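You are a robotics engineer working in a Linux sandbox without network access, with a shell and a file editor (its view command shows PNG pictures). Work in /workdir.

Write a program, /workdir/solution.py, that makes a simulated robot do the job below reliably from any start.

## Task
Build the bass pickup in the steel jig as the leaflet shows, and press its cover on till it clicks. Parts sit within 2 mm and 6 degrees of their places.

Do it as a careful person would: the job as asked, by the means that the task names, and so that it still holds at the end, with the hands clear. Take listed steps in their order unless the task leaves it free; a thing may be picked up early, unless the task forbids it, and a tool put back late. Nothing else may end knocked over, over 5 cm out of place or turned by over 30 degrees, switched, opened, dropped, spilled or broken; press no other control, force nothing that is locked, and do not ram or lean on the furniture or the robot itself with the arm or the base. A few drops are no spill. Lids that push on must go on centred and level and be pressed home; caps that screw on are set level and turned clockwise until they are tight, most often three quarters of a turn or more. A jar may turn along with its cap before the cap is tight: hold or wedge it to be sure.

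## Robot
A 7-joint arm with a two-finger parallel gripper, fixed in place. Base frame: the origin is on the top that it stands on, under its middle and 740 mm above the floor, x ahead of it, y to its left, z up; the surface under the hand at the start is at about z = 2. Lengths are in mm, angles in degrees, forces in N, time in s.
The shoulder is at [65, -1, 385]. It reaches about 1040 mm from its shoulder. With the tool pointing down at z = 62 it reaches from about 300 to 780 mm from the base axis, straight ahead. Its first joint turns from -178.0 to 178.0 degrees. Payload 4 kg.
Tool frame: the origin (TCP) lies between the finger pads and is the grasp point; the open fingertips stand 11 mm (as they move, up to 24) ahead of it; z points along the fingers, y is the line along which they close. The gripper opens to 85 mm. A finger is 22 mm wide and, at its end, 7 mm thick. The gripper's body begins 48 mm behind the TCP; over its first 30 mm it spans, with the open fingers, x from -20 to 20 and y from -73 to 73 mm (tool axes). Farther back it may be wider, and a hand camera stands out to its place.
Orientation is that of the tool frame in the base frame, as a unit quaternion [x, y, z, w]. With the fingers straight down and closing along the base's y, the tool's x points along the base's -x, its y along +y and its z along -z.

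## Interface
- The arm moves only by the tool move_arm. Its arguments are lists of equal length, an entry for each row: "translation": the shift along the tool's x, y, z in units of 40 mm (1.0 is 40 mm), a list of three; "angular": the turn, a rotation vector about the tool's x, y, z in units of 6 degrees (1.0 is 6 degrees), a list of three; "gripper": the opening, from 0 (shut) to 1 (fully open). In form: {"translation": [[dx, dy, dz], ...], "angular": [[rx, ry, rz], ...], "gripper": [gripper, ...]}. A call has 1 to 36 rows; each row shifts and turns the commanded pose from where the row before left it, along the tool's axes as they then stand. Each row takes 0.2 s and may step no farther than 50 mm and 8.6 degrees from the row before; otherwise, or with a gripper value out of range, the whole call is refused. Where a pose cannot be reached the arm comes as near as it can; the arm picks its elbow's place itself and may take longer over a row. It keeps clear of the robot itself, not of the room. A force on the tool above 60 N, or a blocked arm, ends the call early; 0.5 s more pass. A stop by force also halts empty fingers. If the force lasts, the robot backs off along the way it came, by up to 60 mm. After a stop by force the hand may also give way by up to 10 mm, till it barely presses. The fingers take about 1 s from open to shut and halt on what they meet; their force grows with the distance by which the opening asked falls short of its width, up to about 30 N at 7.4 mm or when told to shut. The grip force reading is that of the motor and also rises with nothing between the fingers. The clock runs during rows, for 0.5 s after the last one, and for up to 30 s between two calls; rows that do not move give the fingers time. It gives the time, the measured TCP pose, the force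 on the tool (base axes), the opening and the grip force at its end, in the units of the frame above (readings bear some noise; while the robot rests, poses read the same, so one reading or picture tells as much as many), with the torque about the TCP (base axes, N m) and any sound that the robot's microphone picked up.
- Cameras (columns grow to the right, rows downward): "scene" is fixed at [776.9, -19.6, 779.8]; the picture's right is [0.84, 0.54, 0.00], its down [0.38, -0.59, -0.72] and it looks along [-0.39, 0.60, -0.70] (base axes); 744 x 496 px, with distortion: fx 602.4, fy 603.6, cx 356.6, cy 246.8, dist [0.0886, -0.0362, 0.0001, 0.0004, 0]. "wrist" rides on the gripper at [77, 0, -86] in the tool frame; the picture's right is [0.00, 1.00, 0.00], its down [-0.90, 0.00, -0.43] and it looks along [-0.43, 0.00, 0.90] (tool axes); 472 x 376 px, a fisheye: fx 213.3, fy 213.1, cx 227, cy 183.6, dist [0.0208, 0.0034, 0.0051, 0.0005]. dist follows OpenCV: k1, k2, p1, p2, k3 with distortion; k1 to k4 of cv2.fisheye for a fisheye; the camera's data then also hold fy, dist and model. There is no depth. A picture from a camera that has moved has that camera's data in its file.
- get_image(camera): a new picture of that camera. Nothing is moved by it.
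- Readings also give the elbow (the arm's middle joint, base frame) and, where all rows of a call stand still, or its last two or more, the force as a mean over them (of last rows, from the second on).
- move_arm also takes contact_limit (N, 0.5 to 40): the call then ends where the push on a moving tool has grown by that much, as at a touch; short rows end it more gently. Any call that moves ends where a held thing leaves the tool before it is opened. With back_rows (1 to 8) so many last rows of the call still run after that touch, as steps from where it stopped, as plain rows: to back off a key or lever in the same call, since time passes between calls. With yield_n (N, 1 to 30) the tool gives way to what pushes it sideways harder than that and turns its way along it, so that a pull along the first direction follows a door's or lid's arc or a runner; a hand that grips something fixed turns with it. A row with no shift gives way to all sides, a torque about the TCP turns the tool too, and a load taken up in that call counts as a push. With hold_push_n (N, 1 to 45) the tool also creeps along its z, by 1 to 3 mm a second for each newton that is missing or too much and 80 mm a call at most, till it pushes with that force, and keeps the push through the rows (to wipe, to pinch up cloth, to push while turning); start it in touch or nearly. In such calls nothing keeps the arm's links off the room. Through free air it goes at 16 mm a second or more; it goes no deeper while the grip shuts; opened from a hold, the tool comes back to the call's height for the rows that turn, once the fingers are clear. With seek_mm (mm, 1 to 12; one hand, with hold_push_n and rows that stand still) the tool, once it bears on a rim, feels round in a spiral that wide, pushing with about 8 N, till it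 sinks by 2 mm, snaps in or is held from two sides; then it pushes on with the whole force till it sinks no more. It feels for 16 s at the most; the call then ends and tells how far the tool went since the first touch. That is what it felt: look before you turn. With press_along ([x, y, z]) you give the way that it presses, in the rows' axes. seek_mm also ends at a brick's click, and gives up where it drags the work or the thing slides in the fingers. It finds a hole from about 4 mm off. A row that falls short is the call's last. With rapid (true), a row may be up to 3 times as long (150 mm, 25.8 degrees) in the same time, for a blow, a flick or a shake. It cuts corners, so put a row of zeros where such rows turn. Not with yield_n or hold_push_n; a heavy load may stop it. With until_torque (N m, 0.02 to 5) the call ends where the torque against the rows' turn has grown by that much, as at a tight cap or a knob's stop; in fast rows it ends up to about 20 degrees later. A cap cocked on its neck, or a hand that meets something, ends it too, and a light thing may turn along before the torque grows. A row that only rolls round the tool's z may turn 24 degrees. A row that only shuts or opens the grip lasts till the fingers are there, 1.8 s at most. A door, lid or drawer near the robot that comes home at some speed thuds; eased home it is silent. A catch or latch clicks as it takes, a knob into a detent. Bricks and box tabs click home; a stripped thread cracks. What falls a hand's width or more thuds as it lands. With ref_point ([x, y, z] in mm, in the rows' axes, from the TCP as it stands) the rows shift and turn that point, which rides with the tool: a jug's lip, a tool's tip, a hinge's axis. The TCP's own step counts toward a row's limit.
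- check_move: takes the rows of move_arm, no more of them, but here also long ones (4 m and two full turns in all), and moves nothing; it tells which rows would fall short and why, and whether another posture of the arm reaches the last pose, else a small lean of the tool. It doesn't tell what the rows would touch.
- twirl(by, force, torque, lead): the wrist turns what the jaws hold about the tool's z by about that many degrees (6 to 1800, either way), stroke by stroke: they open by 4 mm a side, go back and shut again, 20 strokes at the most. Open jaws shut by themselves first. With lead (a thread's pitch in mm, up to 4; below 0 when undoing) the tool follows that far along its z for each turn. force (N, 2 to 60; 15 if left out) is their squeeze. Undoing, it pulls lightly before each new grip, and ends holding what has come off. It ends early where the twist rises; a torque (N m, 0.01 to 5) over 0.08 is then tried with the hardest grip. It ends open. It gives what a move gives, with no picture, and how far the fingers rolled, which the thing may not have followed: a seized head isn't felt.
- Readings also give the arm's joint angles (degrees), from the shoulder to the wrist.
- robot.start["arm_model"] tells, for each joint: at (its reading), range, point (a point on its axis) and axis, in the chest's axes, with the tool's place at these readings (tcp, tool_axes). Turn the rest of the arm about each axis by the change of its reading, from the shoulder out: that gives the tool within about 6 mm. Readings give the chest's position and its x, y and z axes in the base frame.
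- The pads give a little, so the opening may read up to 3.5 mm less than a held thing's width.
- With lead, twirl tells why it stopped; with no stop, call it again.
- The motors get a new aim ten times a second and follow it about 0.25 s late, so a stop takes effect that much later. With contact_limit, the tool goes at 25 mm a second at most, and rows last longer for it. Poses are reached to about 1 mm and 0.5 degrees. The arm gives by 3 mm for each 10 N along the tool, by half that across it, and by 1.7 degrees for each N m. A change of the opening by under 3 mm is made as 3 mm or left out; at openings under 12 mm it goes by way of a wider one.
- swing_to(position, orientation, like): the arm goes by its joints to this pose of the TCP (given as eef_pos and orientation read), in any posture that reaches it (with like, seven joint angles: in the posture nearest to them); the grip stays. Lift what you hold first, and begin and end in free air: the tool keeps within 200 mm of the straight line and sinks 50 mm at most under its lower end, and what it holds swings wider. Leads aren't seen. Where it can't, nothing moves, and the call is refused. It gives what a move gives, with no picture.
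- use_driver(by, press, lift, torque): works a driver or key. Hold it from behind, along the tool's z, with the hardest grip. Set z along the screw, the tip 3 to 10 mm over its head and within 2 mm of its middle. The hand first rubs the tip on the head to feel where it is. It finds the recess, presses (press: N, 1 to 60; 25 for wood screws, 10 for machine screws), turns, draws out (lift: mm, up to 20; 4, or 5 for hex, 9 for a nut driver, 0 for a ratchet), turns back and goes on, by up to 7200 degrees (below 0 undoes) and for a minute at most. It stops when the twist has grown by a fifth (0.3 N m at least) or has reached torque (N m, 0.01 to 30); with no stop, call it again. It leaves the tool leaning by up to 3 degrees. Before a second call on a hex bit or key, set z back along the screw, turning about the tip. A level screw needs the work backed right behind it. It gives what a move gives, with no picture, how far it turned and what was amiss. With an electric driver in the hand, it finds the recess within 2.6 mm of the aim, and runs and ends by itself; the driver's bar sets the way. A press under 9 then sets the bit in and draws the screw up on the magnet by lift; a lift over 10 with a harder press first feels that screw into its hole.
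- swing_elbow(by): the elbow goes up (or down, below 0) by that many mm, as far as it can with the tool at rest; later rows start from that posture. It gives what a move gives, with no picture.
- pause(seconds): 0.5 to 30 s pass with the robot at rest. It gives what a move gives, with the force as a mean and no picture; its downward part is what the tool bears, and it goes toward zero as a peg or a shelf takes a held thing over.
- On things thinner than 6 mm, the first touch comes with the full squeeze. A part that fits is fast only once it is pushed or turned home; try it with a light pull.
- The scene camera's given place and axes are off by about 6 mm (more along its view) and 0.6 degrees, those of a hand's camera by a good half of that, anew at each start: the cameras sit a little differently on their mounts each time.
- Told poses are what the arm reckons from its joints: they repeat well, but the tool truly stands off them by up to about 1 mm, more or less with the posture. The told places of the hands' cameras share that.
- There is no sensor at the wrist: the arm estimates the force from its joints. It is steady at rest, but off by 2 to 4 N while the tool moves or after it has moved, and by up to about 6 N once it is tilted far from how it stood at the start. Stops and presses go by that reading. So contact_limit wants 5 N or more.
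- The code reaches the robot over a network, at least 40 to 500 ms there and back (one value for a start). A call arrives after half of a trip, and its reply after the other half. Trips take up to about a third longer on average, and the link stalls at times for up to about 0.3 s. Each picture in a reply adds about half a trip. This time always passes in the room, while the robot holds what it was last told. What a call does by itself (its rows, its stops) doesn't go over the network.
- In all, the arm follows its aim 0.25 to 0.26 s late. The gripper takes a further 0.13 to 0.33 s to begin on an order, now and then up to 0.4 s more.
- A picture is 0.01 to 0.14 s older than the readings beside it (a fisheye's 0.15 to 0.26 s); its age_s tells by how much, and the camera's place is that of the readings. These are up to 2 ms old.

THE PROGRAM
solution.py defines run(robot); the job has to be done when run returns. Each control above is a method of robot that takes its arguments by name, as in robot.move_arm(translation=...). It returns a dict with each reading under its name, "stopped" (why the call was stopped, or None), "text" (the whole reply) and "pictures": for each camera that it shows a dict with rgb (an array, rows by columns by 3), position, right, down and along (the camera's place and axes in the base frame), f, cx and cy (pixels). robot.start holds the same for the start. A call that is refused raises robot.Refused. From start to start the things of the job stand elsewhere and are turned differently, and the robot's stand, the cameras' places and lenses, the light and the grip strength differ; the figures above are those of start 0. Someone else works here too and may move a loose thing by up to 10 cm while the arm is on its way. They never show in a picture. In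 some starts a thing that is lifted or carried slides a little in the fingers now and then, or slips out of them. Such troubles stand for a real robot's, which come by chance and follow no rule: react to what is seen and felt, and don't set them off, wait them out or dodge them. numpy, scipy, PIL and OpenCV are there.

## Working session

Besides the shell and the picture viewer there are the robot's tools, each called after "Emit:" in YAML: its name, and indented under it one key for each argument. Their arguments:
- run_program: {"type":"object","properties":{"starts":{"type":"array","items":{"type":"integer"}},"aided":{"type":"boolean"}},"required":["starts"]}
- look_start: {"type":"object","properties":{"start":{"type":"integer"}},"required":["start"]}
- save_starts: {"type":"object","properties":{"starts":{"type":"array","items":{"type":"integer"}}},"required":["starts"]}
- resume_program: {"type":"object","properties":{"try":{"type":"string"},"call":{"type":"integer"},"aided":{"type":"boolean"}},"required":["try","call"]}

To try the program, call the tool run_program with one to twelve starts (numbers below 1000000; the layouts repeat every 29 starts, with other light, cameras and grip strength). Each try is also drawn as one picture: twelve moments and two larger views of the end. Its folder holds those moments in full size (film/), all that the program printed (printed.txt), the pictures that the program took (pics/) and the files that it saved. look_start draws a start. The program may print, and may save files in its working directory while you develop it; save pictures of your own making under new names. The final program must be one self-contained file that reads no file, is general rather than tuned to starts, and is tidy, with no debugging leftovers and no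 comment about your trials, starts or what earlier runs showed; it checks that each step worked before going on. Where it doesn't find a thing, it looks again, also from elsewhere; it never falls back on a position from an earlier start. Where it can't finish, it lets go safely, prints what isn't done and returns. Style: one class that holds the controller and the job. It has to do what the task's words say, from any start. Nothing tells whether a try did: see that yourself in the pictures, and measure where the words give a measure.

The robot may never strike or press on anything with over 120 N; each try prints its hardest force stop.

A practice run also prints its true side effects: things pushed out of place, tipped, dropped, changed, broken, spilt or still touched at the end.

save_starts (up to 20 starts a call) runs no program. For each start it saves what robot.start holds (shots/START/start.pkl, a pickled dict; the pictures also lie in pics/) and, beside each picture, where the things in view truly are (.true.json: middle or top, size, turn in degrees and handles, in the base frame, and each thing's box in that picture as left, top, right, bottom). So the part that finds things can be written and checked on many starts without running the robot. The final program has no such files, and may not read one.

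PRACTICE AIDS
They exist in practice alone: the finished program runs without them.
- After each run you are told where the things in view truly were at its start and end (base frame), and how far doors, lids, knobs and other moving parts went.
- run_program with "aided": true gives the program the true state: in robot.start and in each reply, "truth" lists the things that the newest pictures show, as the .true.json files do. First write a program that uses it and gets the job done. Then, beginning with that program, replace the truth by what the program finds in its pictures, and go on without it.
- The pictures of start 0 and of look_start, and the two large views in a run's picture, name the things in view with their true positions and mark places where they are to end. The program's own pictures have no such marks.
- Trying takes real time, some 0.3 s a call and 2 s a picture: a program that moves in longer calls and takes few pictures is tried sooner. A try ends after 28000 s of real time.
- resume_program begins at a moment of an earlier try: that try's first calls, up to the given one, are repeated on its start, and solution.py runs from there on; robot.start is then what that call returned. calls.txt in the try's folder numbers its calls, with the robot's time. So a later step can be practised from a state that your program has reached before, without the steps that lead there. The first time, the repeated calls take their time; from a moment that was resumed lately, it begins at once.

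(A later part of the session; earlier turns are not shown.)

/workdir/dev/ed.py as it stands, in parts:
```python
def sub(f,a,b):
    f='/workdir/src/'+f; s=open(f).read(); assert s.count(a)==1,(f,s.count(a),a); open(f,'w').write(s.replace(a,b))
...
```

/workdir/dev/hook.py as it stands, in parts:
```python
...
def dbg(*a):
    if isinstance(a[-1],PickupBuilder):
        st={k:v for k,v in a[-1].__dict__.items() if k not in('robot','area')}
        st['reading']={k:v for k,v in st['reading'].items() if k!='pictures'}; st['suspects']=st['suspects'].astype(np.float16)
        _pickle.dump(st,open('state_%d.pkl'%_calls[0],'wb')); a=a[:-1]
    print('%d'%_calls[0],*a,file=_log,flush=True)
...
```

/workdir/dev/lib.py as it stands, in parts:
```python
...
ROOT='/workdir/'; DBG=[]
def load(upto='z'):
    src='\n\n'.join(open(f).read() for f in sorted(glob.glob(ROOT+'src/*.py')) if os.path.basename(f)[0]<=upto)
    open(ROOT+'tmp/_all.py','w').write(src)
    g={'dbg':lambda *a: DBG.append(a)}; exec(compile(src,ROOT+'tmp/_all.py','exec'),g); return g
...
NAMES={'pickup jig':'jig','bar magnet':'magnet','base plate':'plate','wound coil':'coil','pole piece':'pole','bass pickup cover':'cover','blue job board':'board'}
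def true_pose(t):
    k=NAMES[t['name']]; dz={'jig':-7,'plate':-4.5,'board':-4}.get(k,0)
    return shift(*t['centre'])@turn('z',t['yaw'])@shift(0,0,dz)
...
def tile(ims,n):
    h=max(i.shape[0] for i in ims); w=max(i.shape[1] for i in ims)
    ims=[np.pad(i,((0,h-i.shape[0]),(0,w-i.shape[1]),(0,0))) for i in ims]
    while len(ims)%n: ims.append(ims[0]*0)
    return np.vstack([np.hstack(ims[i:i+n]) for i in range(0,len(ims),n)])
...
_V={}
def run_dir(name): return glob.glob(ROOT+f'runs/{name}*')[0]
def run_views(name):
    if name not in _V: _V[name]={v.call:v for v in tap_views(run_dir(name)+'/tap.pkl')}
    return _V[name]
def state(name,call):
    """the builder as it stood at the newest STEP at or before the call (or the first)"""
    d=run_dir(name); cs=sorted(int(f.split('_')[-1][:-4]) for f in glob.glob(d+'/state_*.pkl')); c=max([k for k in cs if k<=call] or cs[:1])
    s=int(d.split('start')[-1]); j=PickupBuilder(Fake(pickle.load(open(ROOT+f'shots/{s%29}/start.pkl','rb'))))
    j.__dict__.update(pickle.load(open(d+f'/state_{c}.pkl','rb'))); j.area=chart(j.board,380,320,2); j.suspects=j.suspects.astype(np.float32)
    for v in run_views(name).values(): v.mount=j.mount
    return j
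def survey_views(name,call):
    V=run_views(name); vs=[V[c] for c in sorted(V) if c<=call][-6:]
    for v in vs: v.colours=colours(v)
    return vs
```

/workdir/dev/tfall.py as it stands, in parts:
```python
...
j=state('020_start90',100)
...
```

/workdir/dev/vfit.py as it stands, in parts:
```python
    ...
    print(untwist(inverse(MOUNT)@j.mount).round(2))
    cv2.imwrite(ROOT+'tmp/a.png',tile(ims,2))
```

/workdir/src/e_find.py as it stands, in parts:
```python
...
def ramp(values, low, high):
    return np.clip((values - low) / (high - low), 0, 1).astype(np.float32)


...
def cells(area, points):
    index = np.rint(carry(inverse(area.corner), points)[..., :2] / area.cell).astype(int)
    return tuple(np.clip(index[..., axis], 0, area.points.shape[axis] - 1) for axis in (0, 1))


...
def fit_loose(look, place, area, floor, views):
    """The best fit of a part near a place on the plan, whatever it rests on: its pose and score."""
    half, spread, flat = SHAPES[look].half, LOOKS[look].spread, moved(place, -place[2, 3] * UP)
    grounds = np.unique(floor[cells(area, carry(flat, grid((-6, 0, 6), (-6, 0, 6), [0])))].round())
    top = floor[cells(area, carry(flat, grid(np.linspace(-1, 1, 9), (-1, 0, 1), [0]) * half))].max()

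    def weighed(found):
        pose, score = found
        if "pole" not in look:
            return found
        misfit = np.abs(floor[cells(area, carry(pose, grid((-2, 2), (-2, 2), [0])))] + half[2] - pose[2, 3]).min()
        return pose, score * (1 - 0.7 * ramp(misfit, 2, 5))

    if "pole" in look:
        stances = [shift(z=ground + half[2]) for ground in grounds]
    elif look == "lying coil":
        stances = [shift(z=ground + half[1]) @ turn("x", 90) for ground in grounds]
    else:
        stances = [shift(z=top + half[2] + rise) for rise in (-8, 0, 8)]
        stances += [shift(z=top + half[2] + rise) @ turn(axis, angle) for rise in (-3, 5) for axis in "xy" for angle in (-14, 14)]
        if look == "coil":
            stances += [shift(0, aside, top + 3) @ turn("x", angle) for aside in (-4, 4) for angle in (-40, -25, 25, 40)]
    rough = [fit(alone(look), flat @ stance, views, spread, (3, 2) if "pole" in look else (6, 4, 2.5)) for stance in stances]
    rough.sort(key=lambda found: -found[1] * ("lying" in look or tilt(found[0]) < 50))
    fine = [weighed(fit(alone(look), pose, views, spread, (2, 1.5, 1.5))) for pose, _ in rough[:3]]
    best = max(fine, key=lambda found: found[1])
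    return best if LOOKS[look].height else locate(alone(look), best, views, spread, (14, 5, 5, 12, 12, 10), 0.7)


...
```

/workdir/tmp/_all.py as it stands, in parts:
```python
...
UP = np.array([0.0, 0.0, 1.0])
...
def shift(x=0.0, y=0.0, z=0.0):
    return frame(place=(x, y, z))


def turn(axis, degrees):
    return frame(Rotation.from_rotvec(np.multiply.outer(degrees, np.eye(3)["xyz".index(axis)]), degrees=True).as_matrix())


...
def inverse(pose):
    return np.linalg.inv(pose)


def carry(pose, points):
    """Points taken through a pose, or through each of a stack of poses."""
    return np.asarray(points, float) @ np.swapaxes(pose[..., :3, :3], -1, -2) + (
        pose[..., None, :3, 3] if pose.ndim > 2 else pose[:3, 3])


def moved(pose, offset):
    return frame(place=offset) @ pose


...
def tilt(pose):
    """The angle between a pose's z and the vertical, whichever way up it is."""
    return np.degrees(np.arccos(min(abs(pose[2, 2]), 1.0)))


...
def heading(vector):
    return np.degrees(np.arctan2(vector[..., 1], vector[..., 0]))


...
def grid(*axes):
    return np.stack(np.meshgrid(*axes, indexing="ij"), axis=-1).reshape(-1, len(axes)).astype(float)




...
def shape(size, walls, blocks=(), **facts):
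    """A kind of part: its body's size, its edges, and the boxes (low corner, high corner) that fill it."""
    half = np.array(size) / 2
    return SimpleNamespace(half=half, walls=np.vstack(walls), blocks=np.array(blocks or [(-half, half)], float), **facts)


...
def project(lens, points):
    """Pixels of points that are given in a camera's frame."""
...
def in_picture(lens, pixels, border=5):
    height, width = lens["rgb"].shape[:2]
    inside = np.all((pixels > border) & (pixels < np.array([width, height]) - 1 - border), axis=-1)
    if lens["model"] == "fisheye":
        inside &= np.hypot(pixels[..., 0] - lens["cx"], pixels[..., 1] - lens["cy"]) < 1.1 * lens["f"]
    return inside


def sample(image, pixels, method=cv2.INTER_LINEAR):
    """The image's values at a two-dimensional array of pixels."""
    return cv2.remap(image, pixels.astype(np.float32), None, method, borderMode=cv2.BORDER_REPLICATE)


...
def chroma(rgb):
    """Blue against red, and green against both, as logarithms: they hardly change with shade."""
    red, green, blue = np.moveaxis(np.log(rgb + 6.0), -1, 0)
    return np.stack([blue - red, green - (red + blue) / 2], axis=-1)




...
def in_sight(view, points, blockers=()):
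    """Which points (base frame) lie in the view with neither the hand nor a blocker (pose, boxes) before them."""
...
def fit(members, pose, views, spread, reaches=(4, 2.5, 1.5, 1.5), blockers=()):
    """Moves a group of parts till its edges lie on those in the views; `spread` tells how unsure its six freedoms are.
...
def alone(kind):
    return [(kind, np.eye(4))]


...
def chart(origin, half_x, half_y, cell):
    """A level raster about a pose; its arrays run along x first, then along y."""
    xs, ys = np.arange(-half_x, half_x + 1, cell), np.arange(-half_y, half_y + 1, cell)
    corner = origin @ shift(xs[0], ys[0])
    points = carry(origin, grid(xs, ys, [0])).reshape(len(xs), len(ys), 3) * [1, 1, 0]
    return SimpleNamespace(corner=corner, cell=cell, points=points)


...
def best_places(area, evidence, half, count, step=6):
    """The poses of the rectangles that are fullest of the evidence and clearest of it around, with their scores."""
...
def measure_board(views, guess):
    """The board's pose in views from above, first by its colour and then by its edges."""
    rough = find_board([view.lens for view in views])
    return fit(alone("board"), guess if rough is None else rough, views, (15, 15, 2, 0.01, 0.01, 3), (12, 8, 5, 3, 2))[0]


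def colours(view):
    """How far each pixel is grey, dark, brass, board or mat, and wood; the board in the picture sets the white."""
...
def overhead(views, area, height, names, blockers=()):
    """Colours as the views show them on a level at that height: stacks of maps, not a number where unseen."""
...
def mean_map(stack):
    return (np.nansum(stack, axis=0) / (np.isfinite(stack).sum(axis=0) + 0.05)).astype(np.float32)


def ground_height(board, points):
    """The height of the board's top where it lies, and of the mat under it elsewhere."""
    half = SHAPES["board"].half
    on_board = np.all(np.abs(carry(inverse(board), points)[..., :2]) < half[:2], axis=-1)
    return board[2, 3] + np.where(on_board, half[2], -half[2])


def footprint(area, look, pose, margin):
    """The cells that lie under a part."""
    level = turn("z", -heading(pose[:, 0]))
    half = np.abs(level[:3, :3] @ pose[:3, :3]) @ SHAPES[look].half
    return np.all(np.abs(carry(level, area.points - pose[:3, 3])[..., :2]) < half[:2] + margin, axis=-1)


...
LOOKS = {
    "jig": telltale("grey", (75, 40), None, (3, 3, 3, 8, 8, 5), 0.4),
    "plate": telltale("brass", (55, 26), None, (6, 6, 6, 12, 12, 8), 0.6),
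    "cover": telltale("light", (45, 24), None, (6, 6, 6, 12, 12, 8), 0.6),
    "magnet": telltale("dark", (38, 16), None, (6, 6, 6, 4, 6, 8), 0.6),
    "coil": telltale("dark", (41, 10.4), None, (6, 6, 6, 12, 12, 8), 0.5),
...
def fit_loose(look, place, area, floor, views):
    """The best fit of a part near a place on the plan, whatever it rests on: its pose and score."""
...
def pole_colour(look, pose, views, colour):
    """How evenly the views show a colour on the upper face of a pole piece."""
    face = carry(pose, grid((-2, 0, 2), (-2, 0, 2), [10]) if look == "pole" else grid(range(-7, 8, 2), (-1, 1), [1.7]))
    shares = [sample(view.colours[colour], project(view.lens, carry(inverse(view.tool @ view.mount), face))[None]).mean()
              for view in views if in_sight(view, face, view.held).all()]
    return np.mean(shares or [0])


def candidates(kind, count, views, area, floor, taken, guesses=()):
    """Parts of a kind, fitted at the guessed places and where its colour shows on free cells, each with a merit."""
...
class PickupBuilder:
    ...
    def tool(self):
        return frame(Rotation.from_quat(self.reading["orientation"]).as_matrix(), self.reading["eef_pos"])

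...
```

```bash
cd /workdir/dev; cat > /tmp/v.py <<'E'
from lib import *
name='026_start133'; j=state(name,209); V=run_views(name)
P=np.array([690,-76,10.])
ims=[]
for c in [212]+[k for k in sorted(V) if 216<k<=294]:
    v=V[min(V,key=lambda k:abs(k-c))]
    p=project(v.lens,carry(inverse(v.tool@v.mount),P[None]))[0]
    if not in_picture(v.lens,p,-5): continue
    x,y=p.astype(int); im=np.pad(v.lens['rgb'],((40,40),(40,40),(0,0)))[y:y+80,x:x+80,::-1]
    if im.shape[:2]!=(80,80): continue
    im=cv2.resize(np.ascontiguousarray(im),None,fx=4,fy=4,interpolation=cv2.INTER_CUBIC); cv2.putText(im,str(v.call),(5,20),0,.6,(0,255,255),2); ims.append(im)
cv2.imwrite(ROOT+'tmp/a.png',tile(ims,4)); print(carry(inverse(j.board),P))
print([t for t in V[max(V)].truth if 'pole' in t['name']] if V[max(V)].truth else None)
E
cp /tmp/v.py v_tmp.py; python v_tmp.py | cut -c1-1500
```

```text
[ -97.03747617 -126.98164079    4.28134082]
[{'name': 'pole piece', 'centre': [690.0, -76.0, 10.0], 'size': [10.0, 10.0, 20.0], 'yaw': 168.0, 'tilt': 119, 'foot_top_z': [0.0, 20.0]}, {'name': 'pole piece', 'centre': [677.0, 32.0, 38.0], 'size': [10.0, 10.0, 20.0], 'yaw': -136.0, 'tilt': 0, 'foot_top_z': [28.0, 48.0]}, {'name': 'pole piece', 'centre': [704.0, 59.0, 38.0], 'size': [10.0, 10.0, 20.0], 'yaw': -119.0, 'tilt': 0, 'foot_top_z': [28.0, 48.0]}, {'name': 'pole piece', 'centre': [691.0, 45.0, 38.0], 'size': [10.0, 10.0, 20.0], 'yaw': -80.0, 'tilt': 0, 'foot_top_z': [28.0, 48.0]}, {'name': 'pole piece', 'centre': [689.0, 74.0, 38.0], 'size': [10.0, 10.0, 20.0], 'yaw': 138.0, 'tilt': 0, 'foot_top_z': [28.0, 48.0]}, {'name': 'pole piece', 'centre': [675.0, 61.0, 38.0], 'size': [10.0, 10.0, 20.0], 'yaw': -137.0, 'tilt': 0, 'foot_top_z': [28.0, 48.0]}, {'name': 'pole piece', 'centre': [662.0, 47.0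, 38.0], 'size': [10.0, 10.0, 20.0], 'yaw': -59.0, 'tilt': 0, 'foot_top_z': [28.0, 48.0]}, {'name': 'pole piece', 'centre': [718.0, 72.0, 38.0], 'size': [10.0, 10.0, 20.0], 'yaw': 150.0, 'tilt': 180, 'foot_top_z': [28.0, 48.0]}]
```

View /workdir/tmp/a.png

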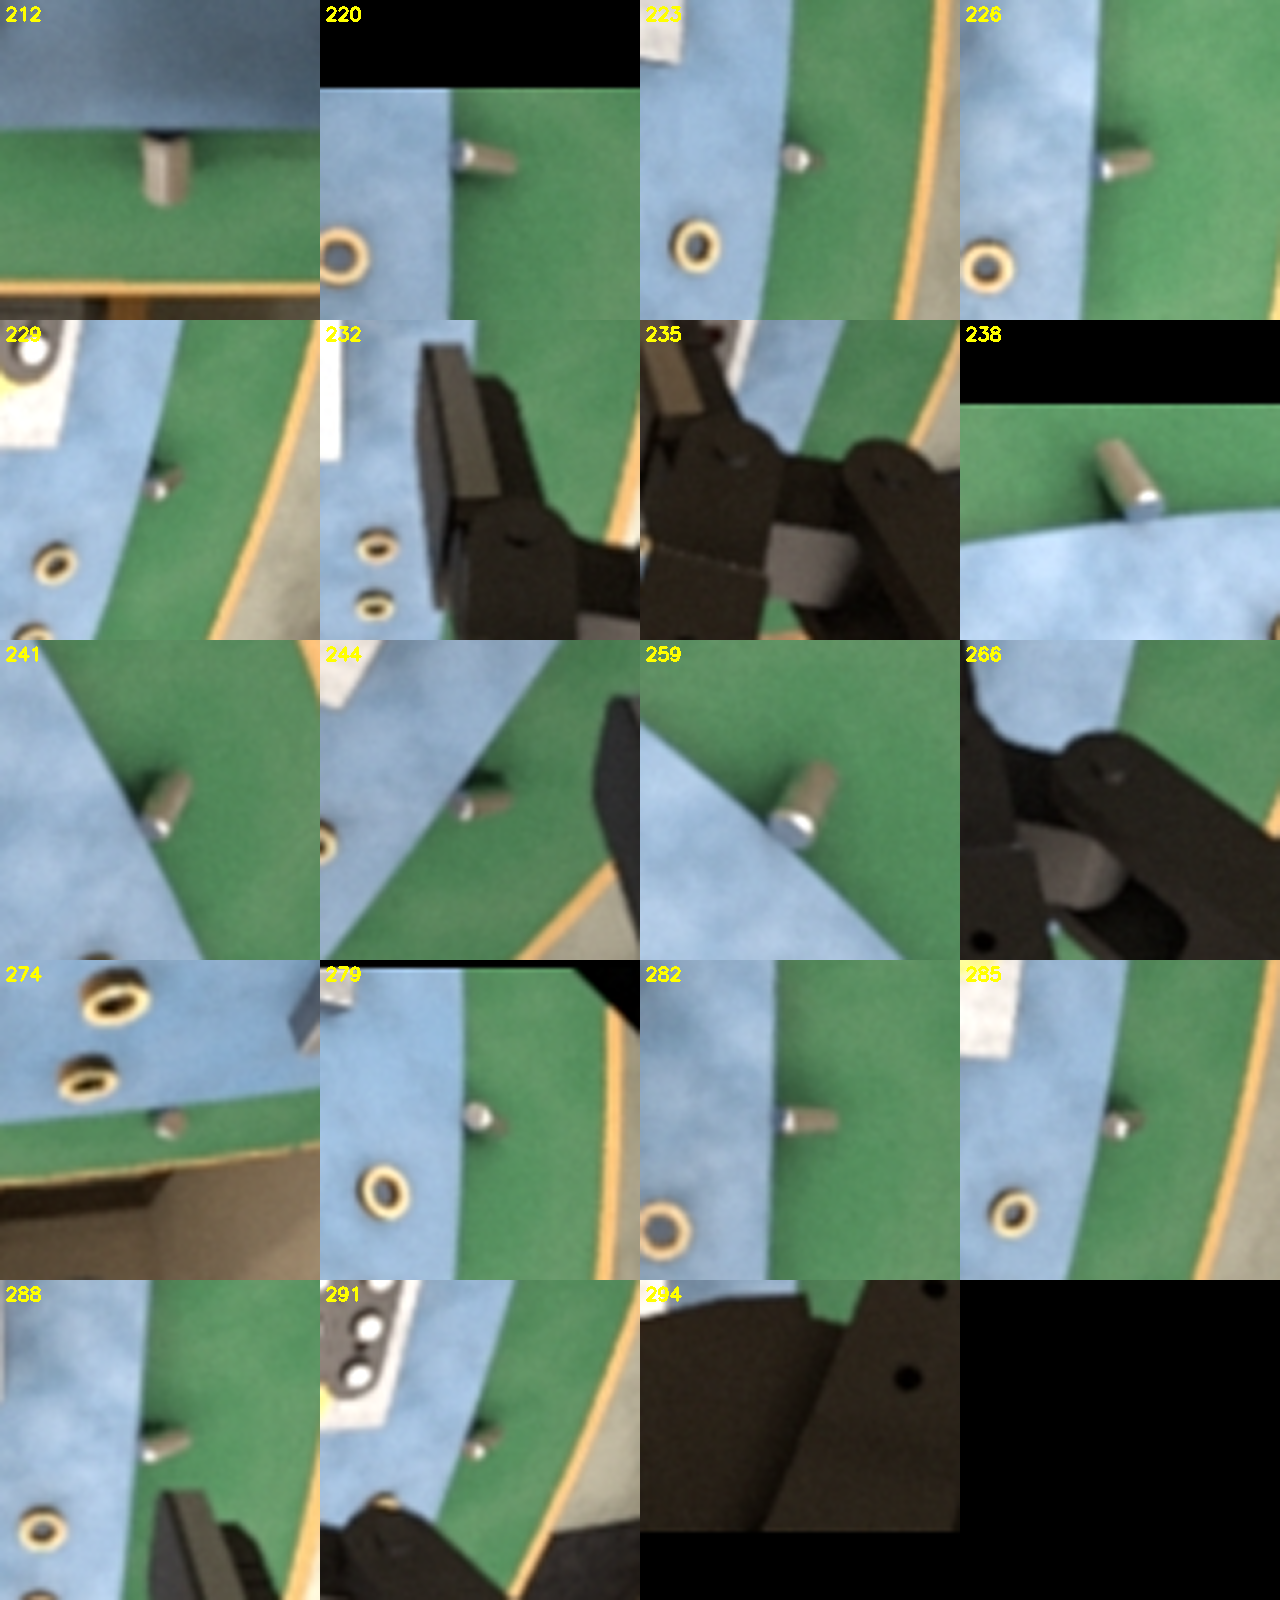

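```bash
cd /workdir/dev; cat > v_tmp.py <<'E'
from lib import *
np.set_printoptions(precision=2,suppress=True,linewidth=200)
name='026_start133'; j=state(name,235); V=run_views(name)
P=np.array([690,-76,10.])
for call in (235,294,326):
    vs=survey_views(name,call); area=j.area; floor=ground_height(j.board,area.points)
    for look in('pole','lying pole'):
        sign=LOOKS[look]
        maps = overhead(vs, area, floor + sign.height, (sign.colour, "ground"))
        ev=0.7 * mean_map(maps[sign.colour]) - 0.3 * mean_map(maps["ground"])
        ev[np.linalg.norm(area.points[...,:2]-P[:2],axis=-1)>40]=-0.3
        (pl,m),=best_places(area,ev.astype(np.float32),sign.half,1)
        pose,sc=fit_loose(look,pl,area,floor,vs)
        print(call,look,pl[:3,3],round(heading(pl[:,0])),round(m,2),'fit',pose[:3,3],round(sc,2),round(pole_colour(look,pose,vs,'steel'),2))
        for a in(-28,28):
            st=moved(pl,-pl[2,3]*UP)@shift(z=11)@turn('y',a if look!='pole' else 90+a)
            p,s=fit(alone(look),st,vs,(3,3,2,3,8,12) if look!='pole' else (3,3,3,12,8,.01),(3,2,2,1.5,1.5))
            print('    ',a,p[:3,3],round(tilt(p)),round(s,2),round(pole_colour(look,p,vs,'steel'),2))
E
python v_tmp.py; cat tfall.py tdrop.py x_drop.py x_slip.py x_stop.py
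```

```text
235 pole [687.21 -71.74   5.72] 75 0.39 fit [689.41 -73.03  11.34] 0.32 0.45
     -28 [688.62 -73.54   7.58] 58 0.49 0.0
     28 [688.75 -72.04   5.71] 62 0.26 0.0
235 lying pole [691.45 -75.99   5.72] 135 0.59 fit [690.17 -74.66   8.72] 0.56 0.64
     -28 [691.14 -75.51  11.  ] 26 0.69 0.7
     28 [690.15 -74.64   9.32] 5 0.61 0.64
294 pole [687.21 -71.74   5.72] 57 0.45 fit [688.68 -72.1   12.61] 0.35 0.3
     -28 [686.47 -71.54  11.77] 71 0.57 0.0
     28 [686.28 -71.15  12.13] 61 0.46 0.01
294 lying pole [691.45 -75.99   5.72] 135 0.63 fit [690.2  -74.91   8.67] 0.62 0.72
     -28 [690.9  -75.46  11.49] 26 0.68 0.74
     28 [689.72 -74.57  10.54] 2 0.65 0.75
326 pole [685.8  -70.33   5.72] 69 0.39 fit [683.51 -69.05   9.84] 0.45 0.5
     -28 [686.12 -71.97  11.35] 78 0.49 0.0
     28 [687.63 -67.39   6.99] 73 0.39 0.0
326 lying pole [691.45 -75.99   5.72] 135 0.61 fit [690.39 -74.91   7.98] 0.61 0.65
     -28 [691.14 -75.53  10.51] 26 0.71 0.72
     28 [690.33 -75.03   8.29] 5 0.62 0.64
from lib import *
import lib,re,time
np.set_printoptions(precision=0,suppress=True,linewidth=200)
INV={v:k for k,v in NAMES.items()}
S=[]
for d in sorted(glob.glob(ROOT+'runs/019*')+glob.glob(ROOT+'runs/0[2-9][1-9]*')+glob.glob(ROOT+'runs/0[3-9]0*')):
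    name=d.split('/')[-1]; c=d+'/falls.pkl'
    if not os.path.exists(c):
        out=[]; L=open(d+'/dbg.txt').read().splitlines(); last=None
        for l in L:
            m=re.match(r'(\d+)  on jig (?:lying )?(\w+)',l)
            if m and m[2]!='pole':
                call=int(m[1]); V=run_views(name); j=state(name,call); vs=[V[k] for k in sorted(V) if k<=call][-3:]
                T=[t for t in vs[1].truth or [] if t['name']==INV[m[2]]]; key=str([t['centre'] for t in T])
                if key!=last and T: out.append((name,call,m[2],{k:getattr(j,k) for k in('jig','board','built')},vs,T))
                last=key
        lib._V.clear(); pickle.dump(out,open(c,'wb'))
    S+=pickle.load(open(c,'rb'))
j=state('020_start90',100)
for name,call,kind,d,vs,T in S:
    if sys.argv[1:] and not any(a in f'{name}:{call}' for a in sys.argv[1:]): continue
    j.__dict__.update(d); j.ghosts=[]; j.loose=[]; j.measure_jig(vs); t0=time.time()
    known=[j.jig@s for k,s in j.built if k==kind]
    T=[t for t in T if np.abs(carry(inverse(j.jig),t['centre'])[:2]).max()<125 and all(np.linalg.norm(t['centre']-k[:3,3])>6 for k in known)]
    F=j.fallen_parts(kind,vs); out=''
    for t in T:
        out+=' | true %s t%d:'%(carry(inverse(j.jig),t['centre']),t['tilt'])
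        cen=lambda p:carry(face_up(p.pose),[0,0,4.5*(kind=='plate')])
        p=min(F,key=lambda p:np.linalg.norm(cen(p)-t['centre']),default=None)
        if p is None or np.linalg.norm(cen(p)-t['centre'])>20: out+=' MISS'
        else: out+=' err %s t%d s%.2f m%.2f'%(cen(p)-t['centre']+[0,0,1],tilt(p.pose),p.score,p.merit); F=[f for f in F if f is not p]
    for p in F: out+=' | EXTRA %s s%.2f m%.2f'%(carry(inverse(j.jig),p.pose[:3,3]),p.score,p.merit)
    print(name[:3],name.split('start')[1],call,kind,out,'%.1fs'%(time.time()-t0))
from lib import *
import lib
np.set_printoptions(precision=0,suppress=True,linewidth=200)
c=ROOT+'tmp/drops.pkl'
if not os.path.exists(c):
    S=[]
    for s in (90,91,92,93):
        name=f'020_start{s}'; V=run_views(name)
        for call in [int(l.split()[0]) for l in open(run_dir(name)+'/dbg.txt') if 'DROPPED' in l]:
            j=state(name,call); ks=[k for k in sorted(V) if k<=call][-3:]
            S.append((name,call,{k:getattr(j,k) for k in('jig','board','built','loose')},[V[k] for k in ks]))
    pickle.dump(S,open(c,'wb'))
S=pickle.load(open(c,'rb')); j=state('020_start90',100); tp=fp=fn=0
for name,call,d,vs in S:
    j.__dict__.update(d); j.ghosts=[]; j.loose=[]; j.measure_jig(vs); DBG.clear()
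    T=[(carry(inverse(j.jig),t['centre']),t['tilt']) for t in vs[1].truth if t['name']=='pole piece']; T=[t for t in T if abs(t[0][0])<140 and abs(t[0][1])<110]
    F=j.fallen_parts('pole',vs); out=''
    for p in F:
        q=carry(inverse(j.jig),p.pose[:3,3]); e=min([np.linalg.norm(t[0]-q) for t in T] or [99])
        if e<4: tp+=1; out+=" %.2f"%p.merit
        else: fp+=1; out+=' FALSE %s %s %.2f/%.2f'%(p.look,q,p.merit,p.score)
    for t in T:
        if abs(t[0][0])<100 and abs(t[0][1])<80 and not any(np.linalg.norm(carry(inverse(j.jig),p.pose[:3,3])-t[0])<4 for p in F): fn+=1; out+=' MISS %s %d'%t
    print(name[-2:],call,out)
print(tp,fp,fn)
_lower=PickupBuilder.lower
_dropped=[]
def _drop(self,seat,way):
    if self.held.kind!='pole' or len(_dropped)>=_N: return _lower(self,seat,way)
    rng=np.random.default_rng(int(self.reading['clock']*10))
    xy=rng.uniform(-1,1,2)*(55,32); goal=self.jig@shift(*xy,22+15.5+rng.uniform(12,25))@way@inverse(self.held.hold)
    self.travel(goal); v=np.r_[rng.normal(size=2)*6,0]
    self.move([moved(goal,v*k) for k in (-.5,-1,-.5,0,.5,1)],[0,14,14,14,14,14]) if False else None
    self.held=None
    self.move([moved(goal,v*k) for k in (.3,.6,.9,1.2,1.5,1.8)],20); self.rise(30)
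    _dropped.append(1); self.circle_jig((-65,0,65)); dbg('DROPPED',xy)
    if len(_dropped)>=_N: raise InterruptedError('dropped all')
    raise _Next()
class _Next(Exception): pass
_add=PickupBuilder.add_part
def _add2(self,kind):
    try: _add(self,kind)
    except _Next: pass
PickupBuilder.lower=_drop; PickupBuilder.add_part=_add2
_move=PickupBuilder.move
_rng=[]
def _slip(self,poses,opening=None,**options):
    if not _rng: _rng.append(np.random.default_rng(int(abs(self.robot.start['eef_pos'][0])*1000+self.robot.start['pictures']['scene']['f']*100)+_SEED)); _rng.append({})
    rng=_rng[0]
    if self.held and opening is None and self.jig is not None and self.holding() and _rng[1].get(self.held.kind,0)<_MOST and not options and len(poses)>2:
        near=[i for i,p in enumerate(poses) if np.linalg.norm((p-self.jig)[:2,3])<_NEAR]
        if near and rng.random()<_P.get(self.held.kind,0):
            _rng[1][self.held.kind]=_rng[1].get(self.held.kind,0)+1; k=near[int(rng.random()**_EARLY*len(near))]; w=self.held.width
            rows=list(poses[:k+1])+list(poses[k+1:k+2]); self.held,held=None,self.held
            _move(self,rows,[0]*k+[w+5]*(len(rows)-k)); _move(self,[self.aim],w+6); _move(self,[moved(self.aim,15*UP),moved(self.aim,35*UP)],w+6)
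            _move(self,[self.aim],0); self.held=held
            dbg('INJECTED',held.kind,(inverse(self.jig)@poses[k]@held.hold)[:3,3])
            raise InterruptedError('injected slip')
    return _move(self,poses,opening,**options)
PickupBuilder.move=_slip
MOST_SETBACKS=16
_add=PickupBuilder.add_part
def _stop(self,kind):
    if kind==_STOP: self.leave(); raise SystemError('dev stop')
    return _add(self,kind)
PickupBuilder.add_part=_stop
```

```bash
cd /workdir/dev; cp -r ../src ../tmp/src_v5; cat ed.py; cat tfind.py; cat > /tmp/e.py <<'E'
from ed import *
sub('e_find.py','''        misfit = np.abs(floor[cells(area, carry(pose, grid((-2, 2), (-2, 2), [0])))] + half[2] - pose[2, 3]).min()
        return pose, score * (1 - 0.7 * ramp(misfit, 2, 5))
''','''        feet = carry(pose, grid((2.5 - half[0], half[0] - 2.5), (-2, 2), [-half[2]]))
        misfit = np.abs(floor[cells(area, feet)] - feet[:, 2]).min()
        return pose, score * (1 - 0.7 * ramp(misfit, 2, 5)) * (1 - 0.15 * ramp(tilt(pose), 10, 20))
''')
sub('e_find.py','''        stances = [shift(z=ground + half[2]) for ground in grounds]
''','''        stances = [shift(z=ground + half[2]) for ground in grounds]
        if look == "lying pole":
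            stances += [shift(z=grounds[0] + rise) @ turn("y", way * lean) for rise, lean in ((8.7, 27), (10.2, 42)) for way in (-1, 1)]
''')
E
python /tmp/e.py 2>&1 || (cp /tmp/e.py e_tmp.py; python e_tmp.py); python v_tmp.py | grep lying
```

```text
def sub(f,a,b):
    f='/workdir/src/'+f; s=open(f).read(); assert s.count(a)==1,(f,s.count(a),a); open(f,'w').write(s.replace(a,b))
def cut(f,a,b,new):
    p='/workdir/src/'+f; s=open(p).read(); i=s.index(a); k=s.index(b,i) if b else len(s); open(p,'w').write(s[:i]+new+s[k:])
from lib import *
import time
np.set_printoptions(precision=1,suppress=True,linewidth=200)
stats={}; done=set()
for s,vs in surveys(list(map(int,sys.argv[1:]))):
    if s in done: continue
    done.add(s); t0=time.time(); L=layout(s); B0=true_board(L); DBG.clear()
    for v in vs: v.colours=colours(v); v.held=[]
    st=pickle.load(open(ROOT+f'shots/{s%29}/start.pkl','rb')); b=find_board(list(st['pictures'].values()))
    b,sc=fit(alone('board'),b,vs,np.array([15,15,2,.01,.01,3]),(16,12,8,5,3,2))
    area=chart(b,380,320,2); off=b[:3,3]-B0[:3,3]
    parts=find_parts(vs,b,area,dict(jig=1,plate=1,cover=1,magnet=1,coil=2,pole=8),None,[])
    out=''
    for p in parts:
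        T=min((t for t in L if NAMES.get(t['name'])==p.kind),key=lambda t:np.linalg.norm(t['centre']-p.pose[:3,3]))
        e=(p.pose@shift(z={'jig':7,'plate':4.5}.get(p.kind,0)))[:3,3]-T['centre']-off; tl=tilt(p.pose) if p.look!='lying pole' else 90; et=tl-min(T['tilt'],180-T['tilt'])
        bad=np.linalg.norm(e)>3.5 or abs(et)>7
        if bad: out+=' BAD %s %s %.0f/%d m%.2f s%.2f|'%(p.look,e,tl,T['tilt'],p.merit,p.score)
        else: stats.setdefault(p.look,[]).append([*e,et,p.merit*10,p.score*10])
    if out or len(parts)<14: print(s,len(parts),out,round(time.time()-t0),flush=True)
for k,v in stats.items(): v=np.array(v); print(k,len(v),'mean',v.mean(0),'sd',v.std(0),'min merit',v[:,4].min().round(1))
Traceback (most recent call last):
  File "/tmp/e.py", line 1, in <module>
    from ed import *
ModuleNotFoundError: No module named 'ed'
235 lying pole [691.45 -75.99   5.72] 135 0.59 fit [691.17 -75.5   10.98] 0.58 0.7
294 lying pole [691.45 -75.99   5.72] 135 0.63 fit [690.2  -74.91   8.67] 0.62 0.72
326 lying pole [691.45 -75.99   5.72] 135 0.61 fit [690.39 -74.91   7.98] 0.61 0.65
```

```bash
cd /workdir/dev; cat > v_tmp.py <<'E'
from lib import *
np.set_printoptions(precision=1,suppress=True,linewidth=200)
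name='026_start133'; j=state(name,235); V=run_views(name)
P=np.array([690,-76,10.])
for call in (235,294,326,357,388):
    vs=survey_views(name,call); b=measure_board(vs,j.board); area=chart(b,380,320,2); floor=ground_height(b,area.points)
    taken=footprint(area,'jig',j.jig,3)
    print(call,(b-j.board)[:3,3])
    for p in j.loose:
        if p.kind=='cover': taken|=footprint(area,p.look,p.pose,3)
    for look in('lying pole',):
        sign=LOOKS[look]
        maps = overhead(vs, area, floor + sign.height, (sign.colour, "ground"))
        ev=np.where(taken,-.3,0.7 * mean_map(maps[sign.colour]) - 0.3 * mean_map(maps["ground"]))
        print('  places',[(carry(inverse(b),pl[:3,3])[:2].round().tolist(),round(float(m),2)) for pl,m in best_places(area,ev.astype(np.float32),sign.half,12)])
    F=candidates('pole',5,vs,area,floor,taken)
    print('  ',[(p.look,carry(inverse(b),p.pose[:3,3]).round().tolist(),round(tilt(p.pose)),round(float(p.merit),2)) for p in sorted(F,key=lambda p:-p.merit)[:4]])
E
python v_tmp.py
```

```text
235 [ 0.1  0.  -0. ]
  places [([-248.0, 6.0], 0.87), ([-140.0, 70.0], 0.73), ([-170.0, -82.0], 0.71), ([-210.0, -82.0], 0.71), ([-206.0, -4.0], 0.69), ([-194.0, 70.0], 0.68), ([-166.0, -86.0], 0.67), ([-254.0, 6.0], 0.66), ([-130.0, -80.0], 0.65), ([-204.0, -84.0], 0.65), ([-140.0, 76.0], 0.65), ([-166.0, -4.0], 0.65)]
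   [('lying pole', [-248.0, 6.0, 5.0], 27, 0.39), ('lying pole', [-206.0, -4.0, 9.0], 0, 0.15), ('pole', [-205.0, -82.0, 13.0], 5, 0.15), ('lying pole', [-208.0, -84.0, 9.0], 0, 0.14)]
294 [ 0.2 -0.  -0. ]
  places [([-166.0, -84.0], 0.72), ([-130.0, -82.0], 0.7), ([-170.0, -80.0], 0.69), ([-166.0, -4.0], 0.68), ([-126.0, -86.0], 0.68), ([-206.0, -6.0], 0.68), ([-206.0, -84.0], 0.68), ([-194.0, 68.0], 0.67), ([-140.0, 70.0], 0.66), ([-210.0, -80.0], 0.66), ([-170.0, -40.0], 0.66), ([-210.0, -2.0], 0.66)]
   [('pole', [-372.0, -79.0, 6.0], 2, 0.19), ('lying pole', [-166.0, -84.0, 13.0], 27, 0.17), ('lying pole', [-169.0, -81.0, 13.0], 42, 0.16), ('lying pole', [-126.0, -86.0, 13.0], 43, 0.15)]
326 [ 0.1  0.  -0.1]
  places [([-196.0, 70.0], 0.71), ([-170.0, -82.0], 0.71), ([-140.0, 70.0], 0.7), ([-208.0, -80.0], 0.69), ([-206.0, -4.0], 0.69), ([-166.0, -86.0], 0.66), ([-204.0, -84.0], 0.66), ([-130.0, -80.0], 0.66), ([-166.0, -4.0], 0.65), ([-214.0, -84.0], 0.65), ([-194.0, 76.0], 0.64), ([-126.0, -84.0], 0.64)]
   [('lying pole', [-208.0, -80.0, 9.0], 0, 0.2), ('lying pole', [-193.0, 68.0, 9.0], 0, 0.17), ('pole', [-205.0, -82.0, 13.0], 5, 0.12), ('pole', [-167.0, -6.0, 13.0], 1, 0.12)]
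357 [0.  0.1 0. ]
  places [([-196.0, 70.0], 0.73), ([-130.0, -82.0], 0.71), ([-166.0, -84.0], 0.71), ([-126.0, -86.0], 0.7), ([-170.0, -80.0], 0.69), ([-166.0, -4.0], 0.69), ([-210.0, -82.0], 0.67), ([-204.0, -84.0], 0.67), ([-170.0, -42.0], 0.66), ([-170.0, -8.0], 0.66), ([-140.0, 70.0], 0.66), ([-126.0, -44.0], 0.65)]
   [('lying pole', [-126.0, -86.0, 13.0], 43, 0.17), ('lying pole', [-193.0, 68.0, 9.0], 0, 0.16), ('lying pole', [-169.0, -81.0, 13.0], 42, 0.16), ('lying pole', [-166.0, -84.0, 13.0], 27, 0.14)]
388 [ 0.2  0.1 -0.2]
  places [([-210.0, -82.0], 0.71), ([-170.0, -82.0], 0.71), ([-196.0, 70.0], 0.71), ([-140.0, 70.0], 0.7), ([-206.0, -4.0], 0.68), ([-166.0, -86.0], 0.68), ([-206.0, -86.0], 0.67), ([-130.0, -80.0], 0.66), ([-166.0, -6.0], 0.64), ([-134.0, -84.0], 0.63), ([-206.0, -44.0], 0.63), ([-126.0, -84.0], 0.63)]
   [('pole', [-205.0, -82.0, 13.0], 4, 0.18), ('lying pole', [-206.0, -4.0, 10.0], 0, 0.16), ('lying pole', [-168.0, -85.0, 9.0], 0, 0.13), ('lying pole', [-193.0, 68.0, 9.0], 0, 0.13)]
```

```bash
cd /workdir/dev; nproc; free -g | head -2; cat > mk_surv.py <<'E'
from lib import *
import lib,re
S=[]
for d in sorted(glob.glob(ROOT+'runs/02[2-9]*')+glob.glob(ROOT+'runs/0[3-9]*')):
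    name=d.split('/')[-1]; c=d+'/surv.pkl'
    if os.path.exists(c) or not os.path.exists(d+'/dbg.txt') or not glob.glob(d+'/state_*'): continue
    out=[]; calls=[int(l.split()[0]) for l in open(d+'/dbg.txt') if re.match(r'\d+ survey',l)]
    for call in calls[:5]:
        try: j=state(name,call); vs=survey_views(name,call)
        except Exception as e: print(name,call,e); continue
        T={}
        for v in vs:
            for t in v.truth or []: T[t['name'],tuple(t['centre'])]=t
            del v.colours
        if T: out.append((name,call,measure_board(vs,j.board),j.jig,vs,list(T.values())))
    lib._V.clear(); pickle.dump(out,open(c,'wb')); print(name,len(out),end='; ',flush=True)
E
time python mk_surv.py
```

```text
2
               total        used        free      shared  buff/cache   available
Mem:               3           0           3           0           0           3
022_start119 5; 022_start120 1; 022_start121 1; 022_start122 3; 022_start124 1; 022_start125 1; 022_start126 1; 022_start128 1; 025_start129 5; 025_start130 2; 025_start131 1; 025_start135 1; 025_start136 2; 025_start138 1; 025_start139 1; 025_start140 1; 025_start141 2; 025_start143 5; 025_start144 2; 025_start148 4; 026_start116 1; 026_start117 2; 026_start118 2; 026_start123 1; 026_start127 1; 026_start129 1; 026_start132 2; 026_start133 5; 026_start134 1; 026_start137 1; 026_start142 2; 026_start143 1; 
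real	0m40.609s
user	0m49.248s
sys	0m2.619s
```

```bash
cd /workdir/dev; cat > v_tmp.py <<'E'
from lib import *
ims=[]
for n,i in (('026_start133',1),('026_start133',0),('026_start116',0),('026_start117',0),('026_start127',0),('025_start130',0)):
    name,call,b,jig,vs,T=pickle.load(open(run_dir(n)+'/surv.pkl','rb'))[i]; v=vs[1]; c=colours(v)
    p=project(v.lens,carry(inverse(v.tool@v.mount),carry(b,[[-160,-80,4]])))[0].astype(int); x,y=p-[70,50]; x=max(x,0); y=max(y,0)
    sl=np.s_[y:y+100,x:x+140]; rgb=cv2.GaussianBlur(v.lens['rgb'].astype(np.float32),(0,0),.6)
    row=[v.lens['rgb'][sl][...,::-1]]+[np.repeat((m[sl]*255).astype(np.uint8)[...,None],3,2) for m in (c['steel'],np.clip(1-c['grey']-c['ground'],0,1))]
    ims+=[cv2.resize(np.ascontiguousarray(r),None,fx=2.8,fy=2.8,interpolation=cv2.INTER_CUBIC) for r in row]
cv2.imwrite(ROOT+'tmp/a.png',tile(ims,3))
E
python v_tmp.py
```

```text
(no output)
```

View /workdir/tmp/a.png

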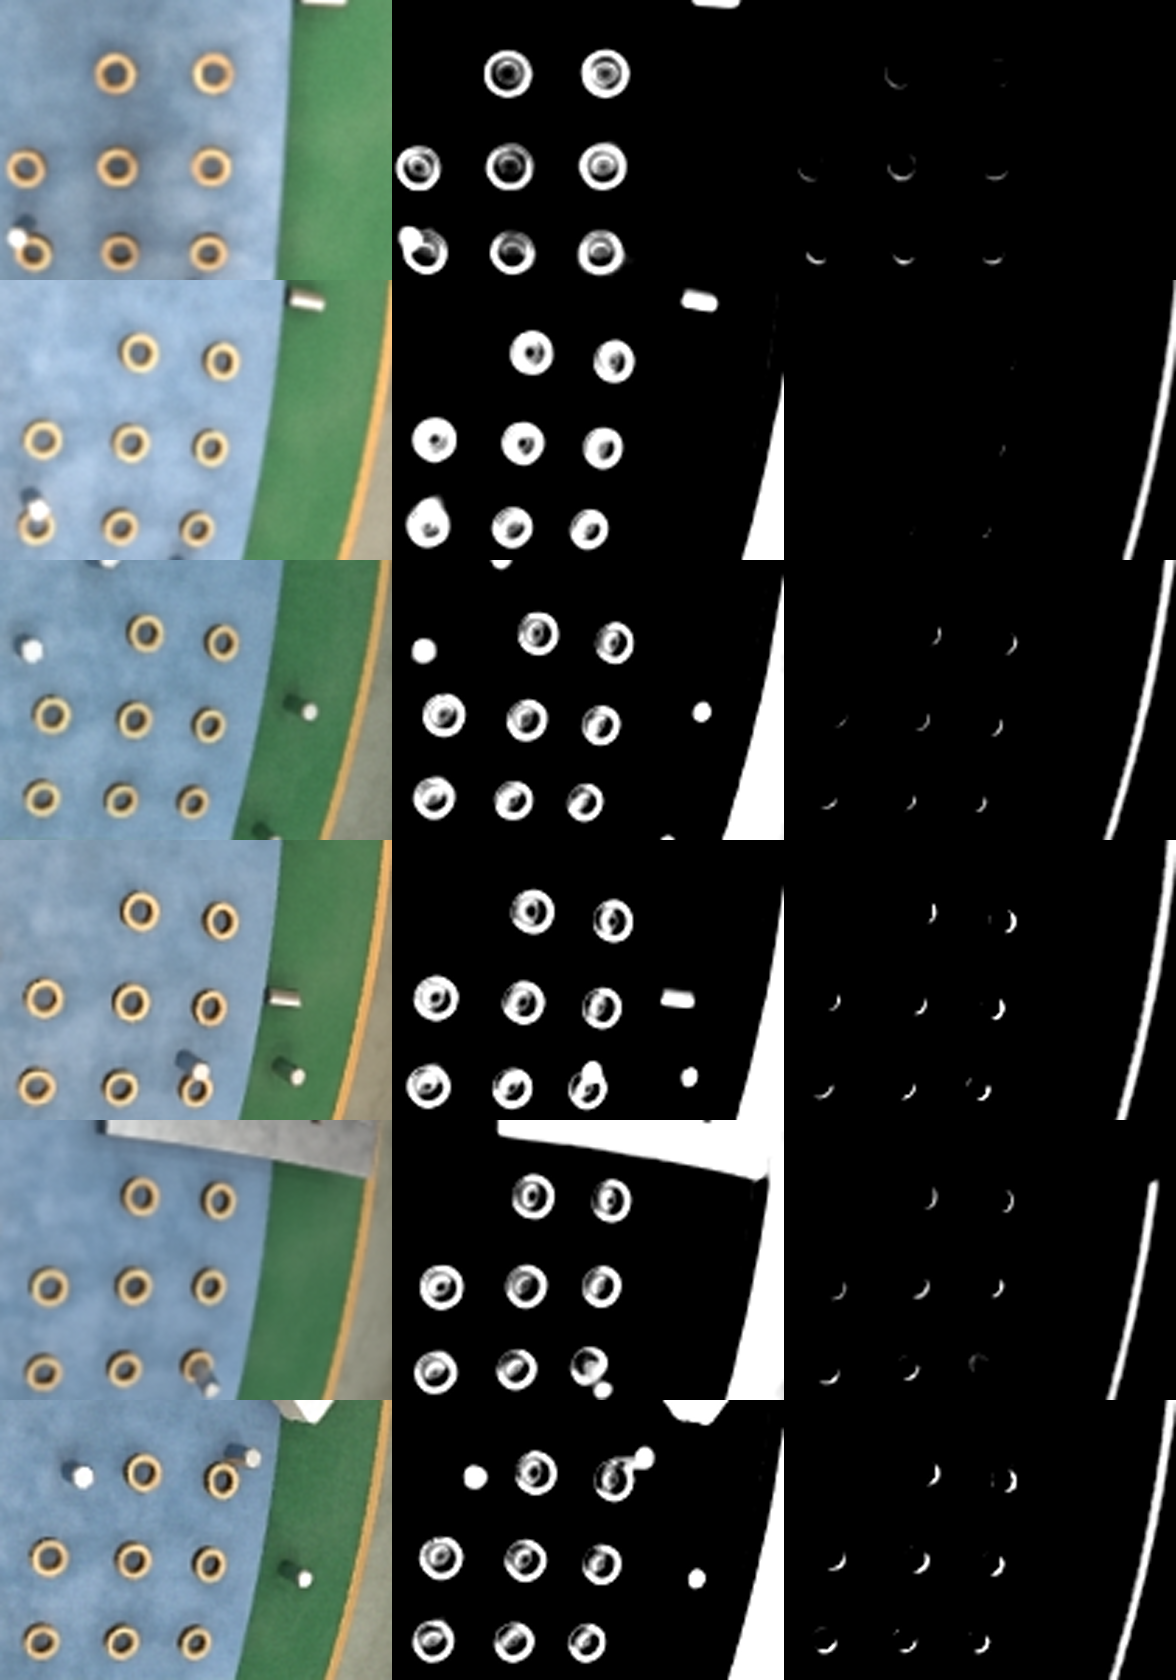

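```bash
cd /workdir/dev; cat > tfeat.py <<'E'
from lib import *
import multiprocessing as mp
cv2.setNumThreads(1)
def share(pts,vs,col):
    s=[sample(v.colours[col],project(v.lens,carry(inverse(v.tool@v.mount),pts))[None]).mean() for v in vs if in_sight(v,pts,v.held).all()]
    return np.mean(s or [0])
def work(f):
    out=[]
    for name,call,b,jig,vs,T in pickle.load(open(f,'rb'))[:3]:
        for v in vs:
            v.colours=colours(v); rgb=cv2.GaussianBlur(v.lens["rgb"].astype(np.float32),(0,0),.6); t=chroma(rgb); l=rgb.mean(2)
            bd=(t[...,0]>.16)&(np.abs(t[...,1])<.17)&(l>50)
            if bd.sum()>500: t=t-np.median(t[bd],axis=0)+[.45,.02]
            v.colours['b']=np.ascontiguousarray(t[...,0]).astype(np.float32); v.colours['g']=np.ascontiguousarray(t[...,1]).astype(np.float32)
        area=chart(b,380,320,2); floor=ground_height(b,area.points); taken=footprint(area,'jig',jig,3)
        P=[t for t in T if t['name']=='pole piece']
        for t in T:
            k=NAMES.get(t['name'])
            if k in('plate','cover','magnet','coil'): taken|=footprint(area,k,true_pose(t),3)
        for look in('pole','lying pole'):
            sign=LOOKS[look]; maps=overhead(vs,area,floor+sign.height,(sign.colour,'ground'))
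            ev=np.where(taken,-.3,.7*mean_map(maps[sign.colour])-.3*mean_map(maps['ground'])).astype(np.float32)
            for rank,(pl,m) in enumerate(best_places(area,ev,sign.half,14 if look=='pole' else 30)):
                if m<.3: break
                pose,sc=fit_loose(look,pl,area,floor,vs)
                t=min(P,key=lambda t:np.linalg.norm(t['centre']-pose[:3,3])); d=np.linalg.norm(t['centre']-pose[:3,3]); tl=min(t['tilt'],180-t['tilt'])
                face=carry(pose, grid((-2, 0, 2), (-2, 0, 2), [10]) if look == "pole" else grid(range(-7, 8, 2), (-1, 1), [1.7]))
                sides=[share(carry(pose,grid(range(-6,7,3),[y],[0])),vs,'steel') for y in(-9,9)]
                out.append(dict(name=name,call=call,look=look,rank=rank,m=m,sc=sc,d=d,truetilt=tl,tilt=tilt(pose),at=carry(inverse(b),pose[:3,3]),steel=share(face,vs,'steel'),grey=share(face,vs,'grey'),b=share(face,vs,'b'),g=share(face,vs,'g'),sides=sides))
    return out
if __name__=='__main__':
    with mp.Pool(2) as p: R=sum(p.map(work,sorted(glob.glob(ROOT+'runs/*/surv.pkl')),1),[])
    pickle.dump(R,open(ROOT+'tmp/feat.pkl','wb')); print(len(R))
E
time OMP_NUM_THREADS=1 OPENBLAS_NUM_THREADS=1 python tfeat.py
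```

```text
2288
real	1m54.246s
user	3m42.951s
sys	0m2.443s
```

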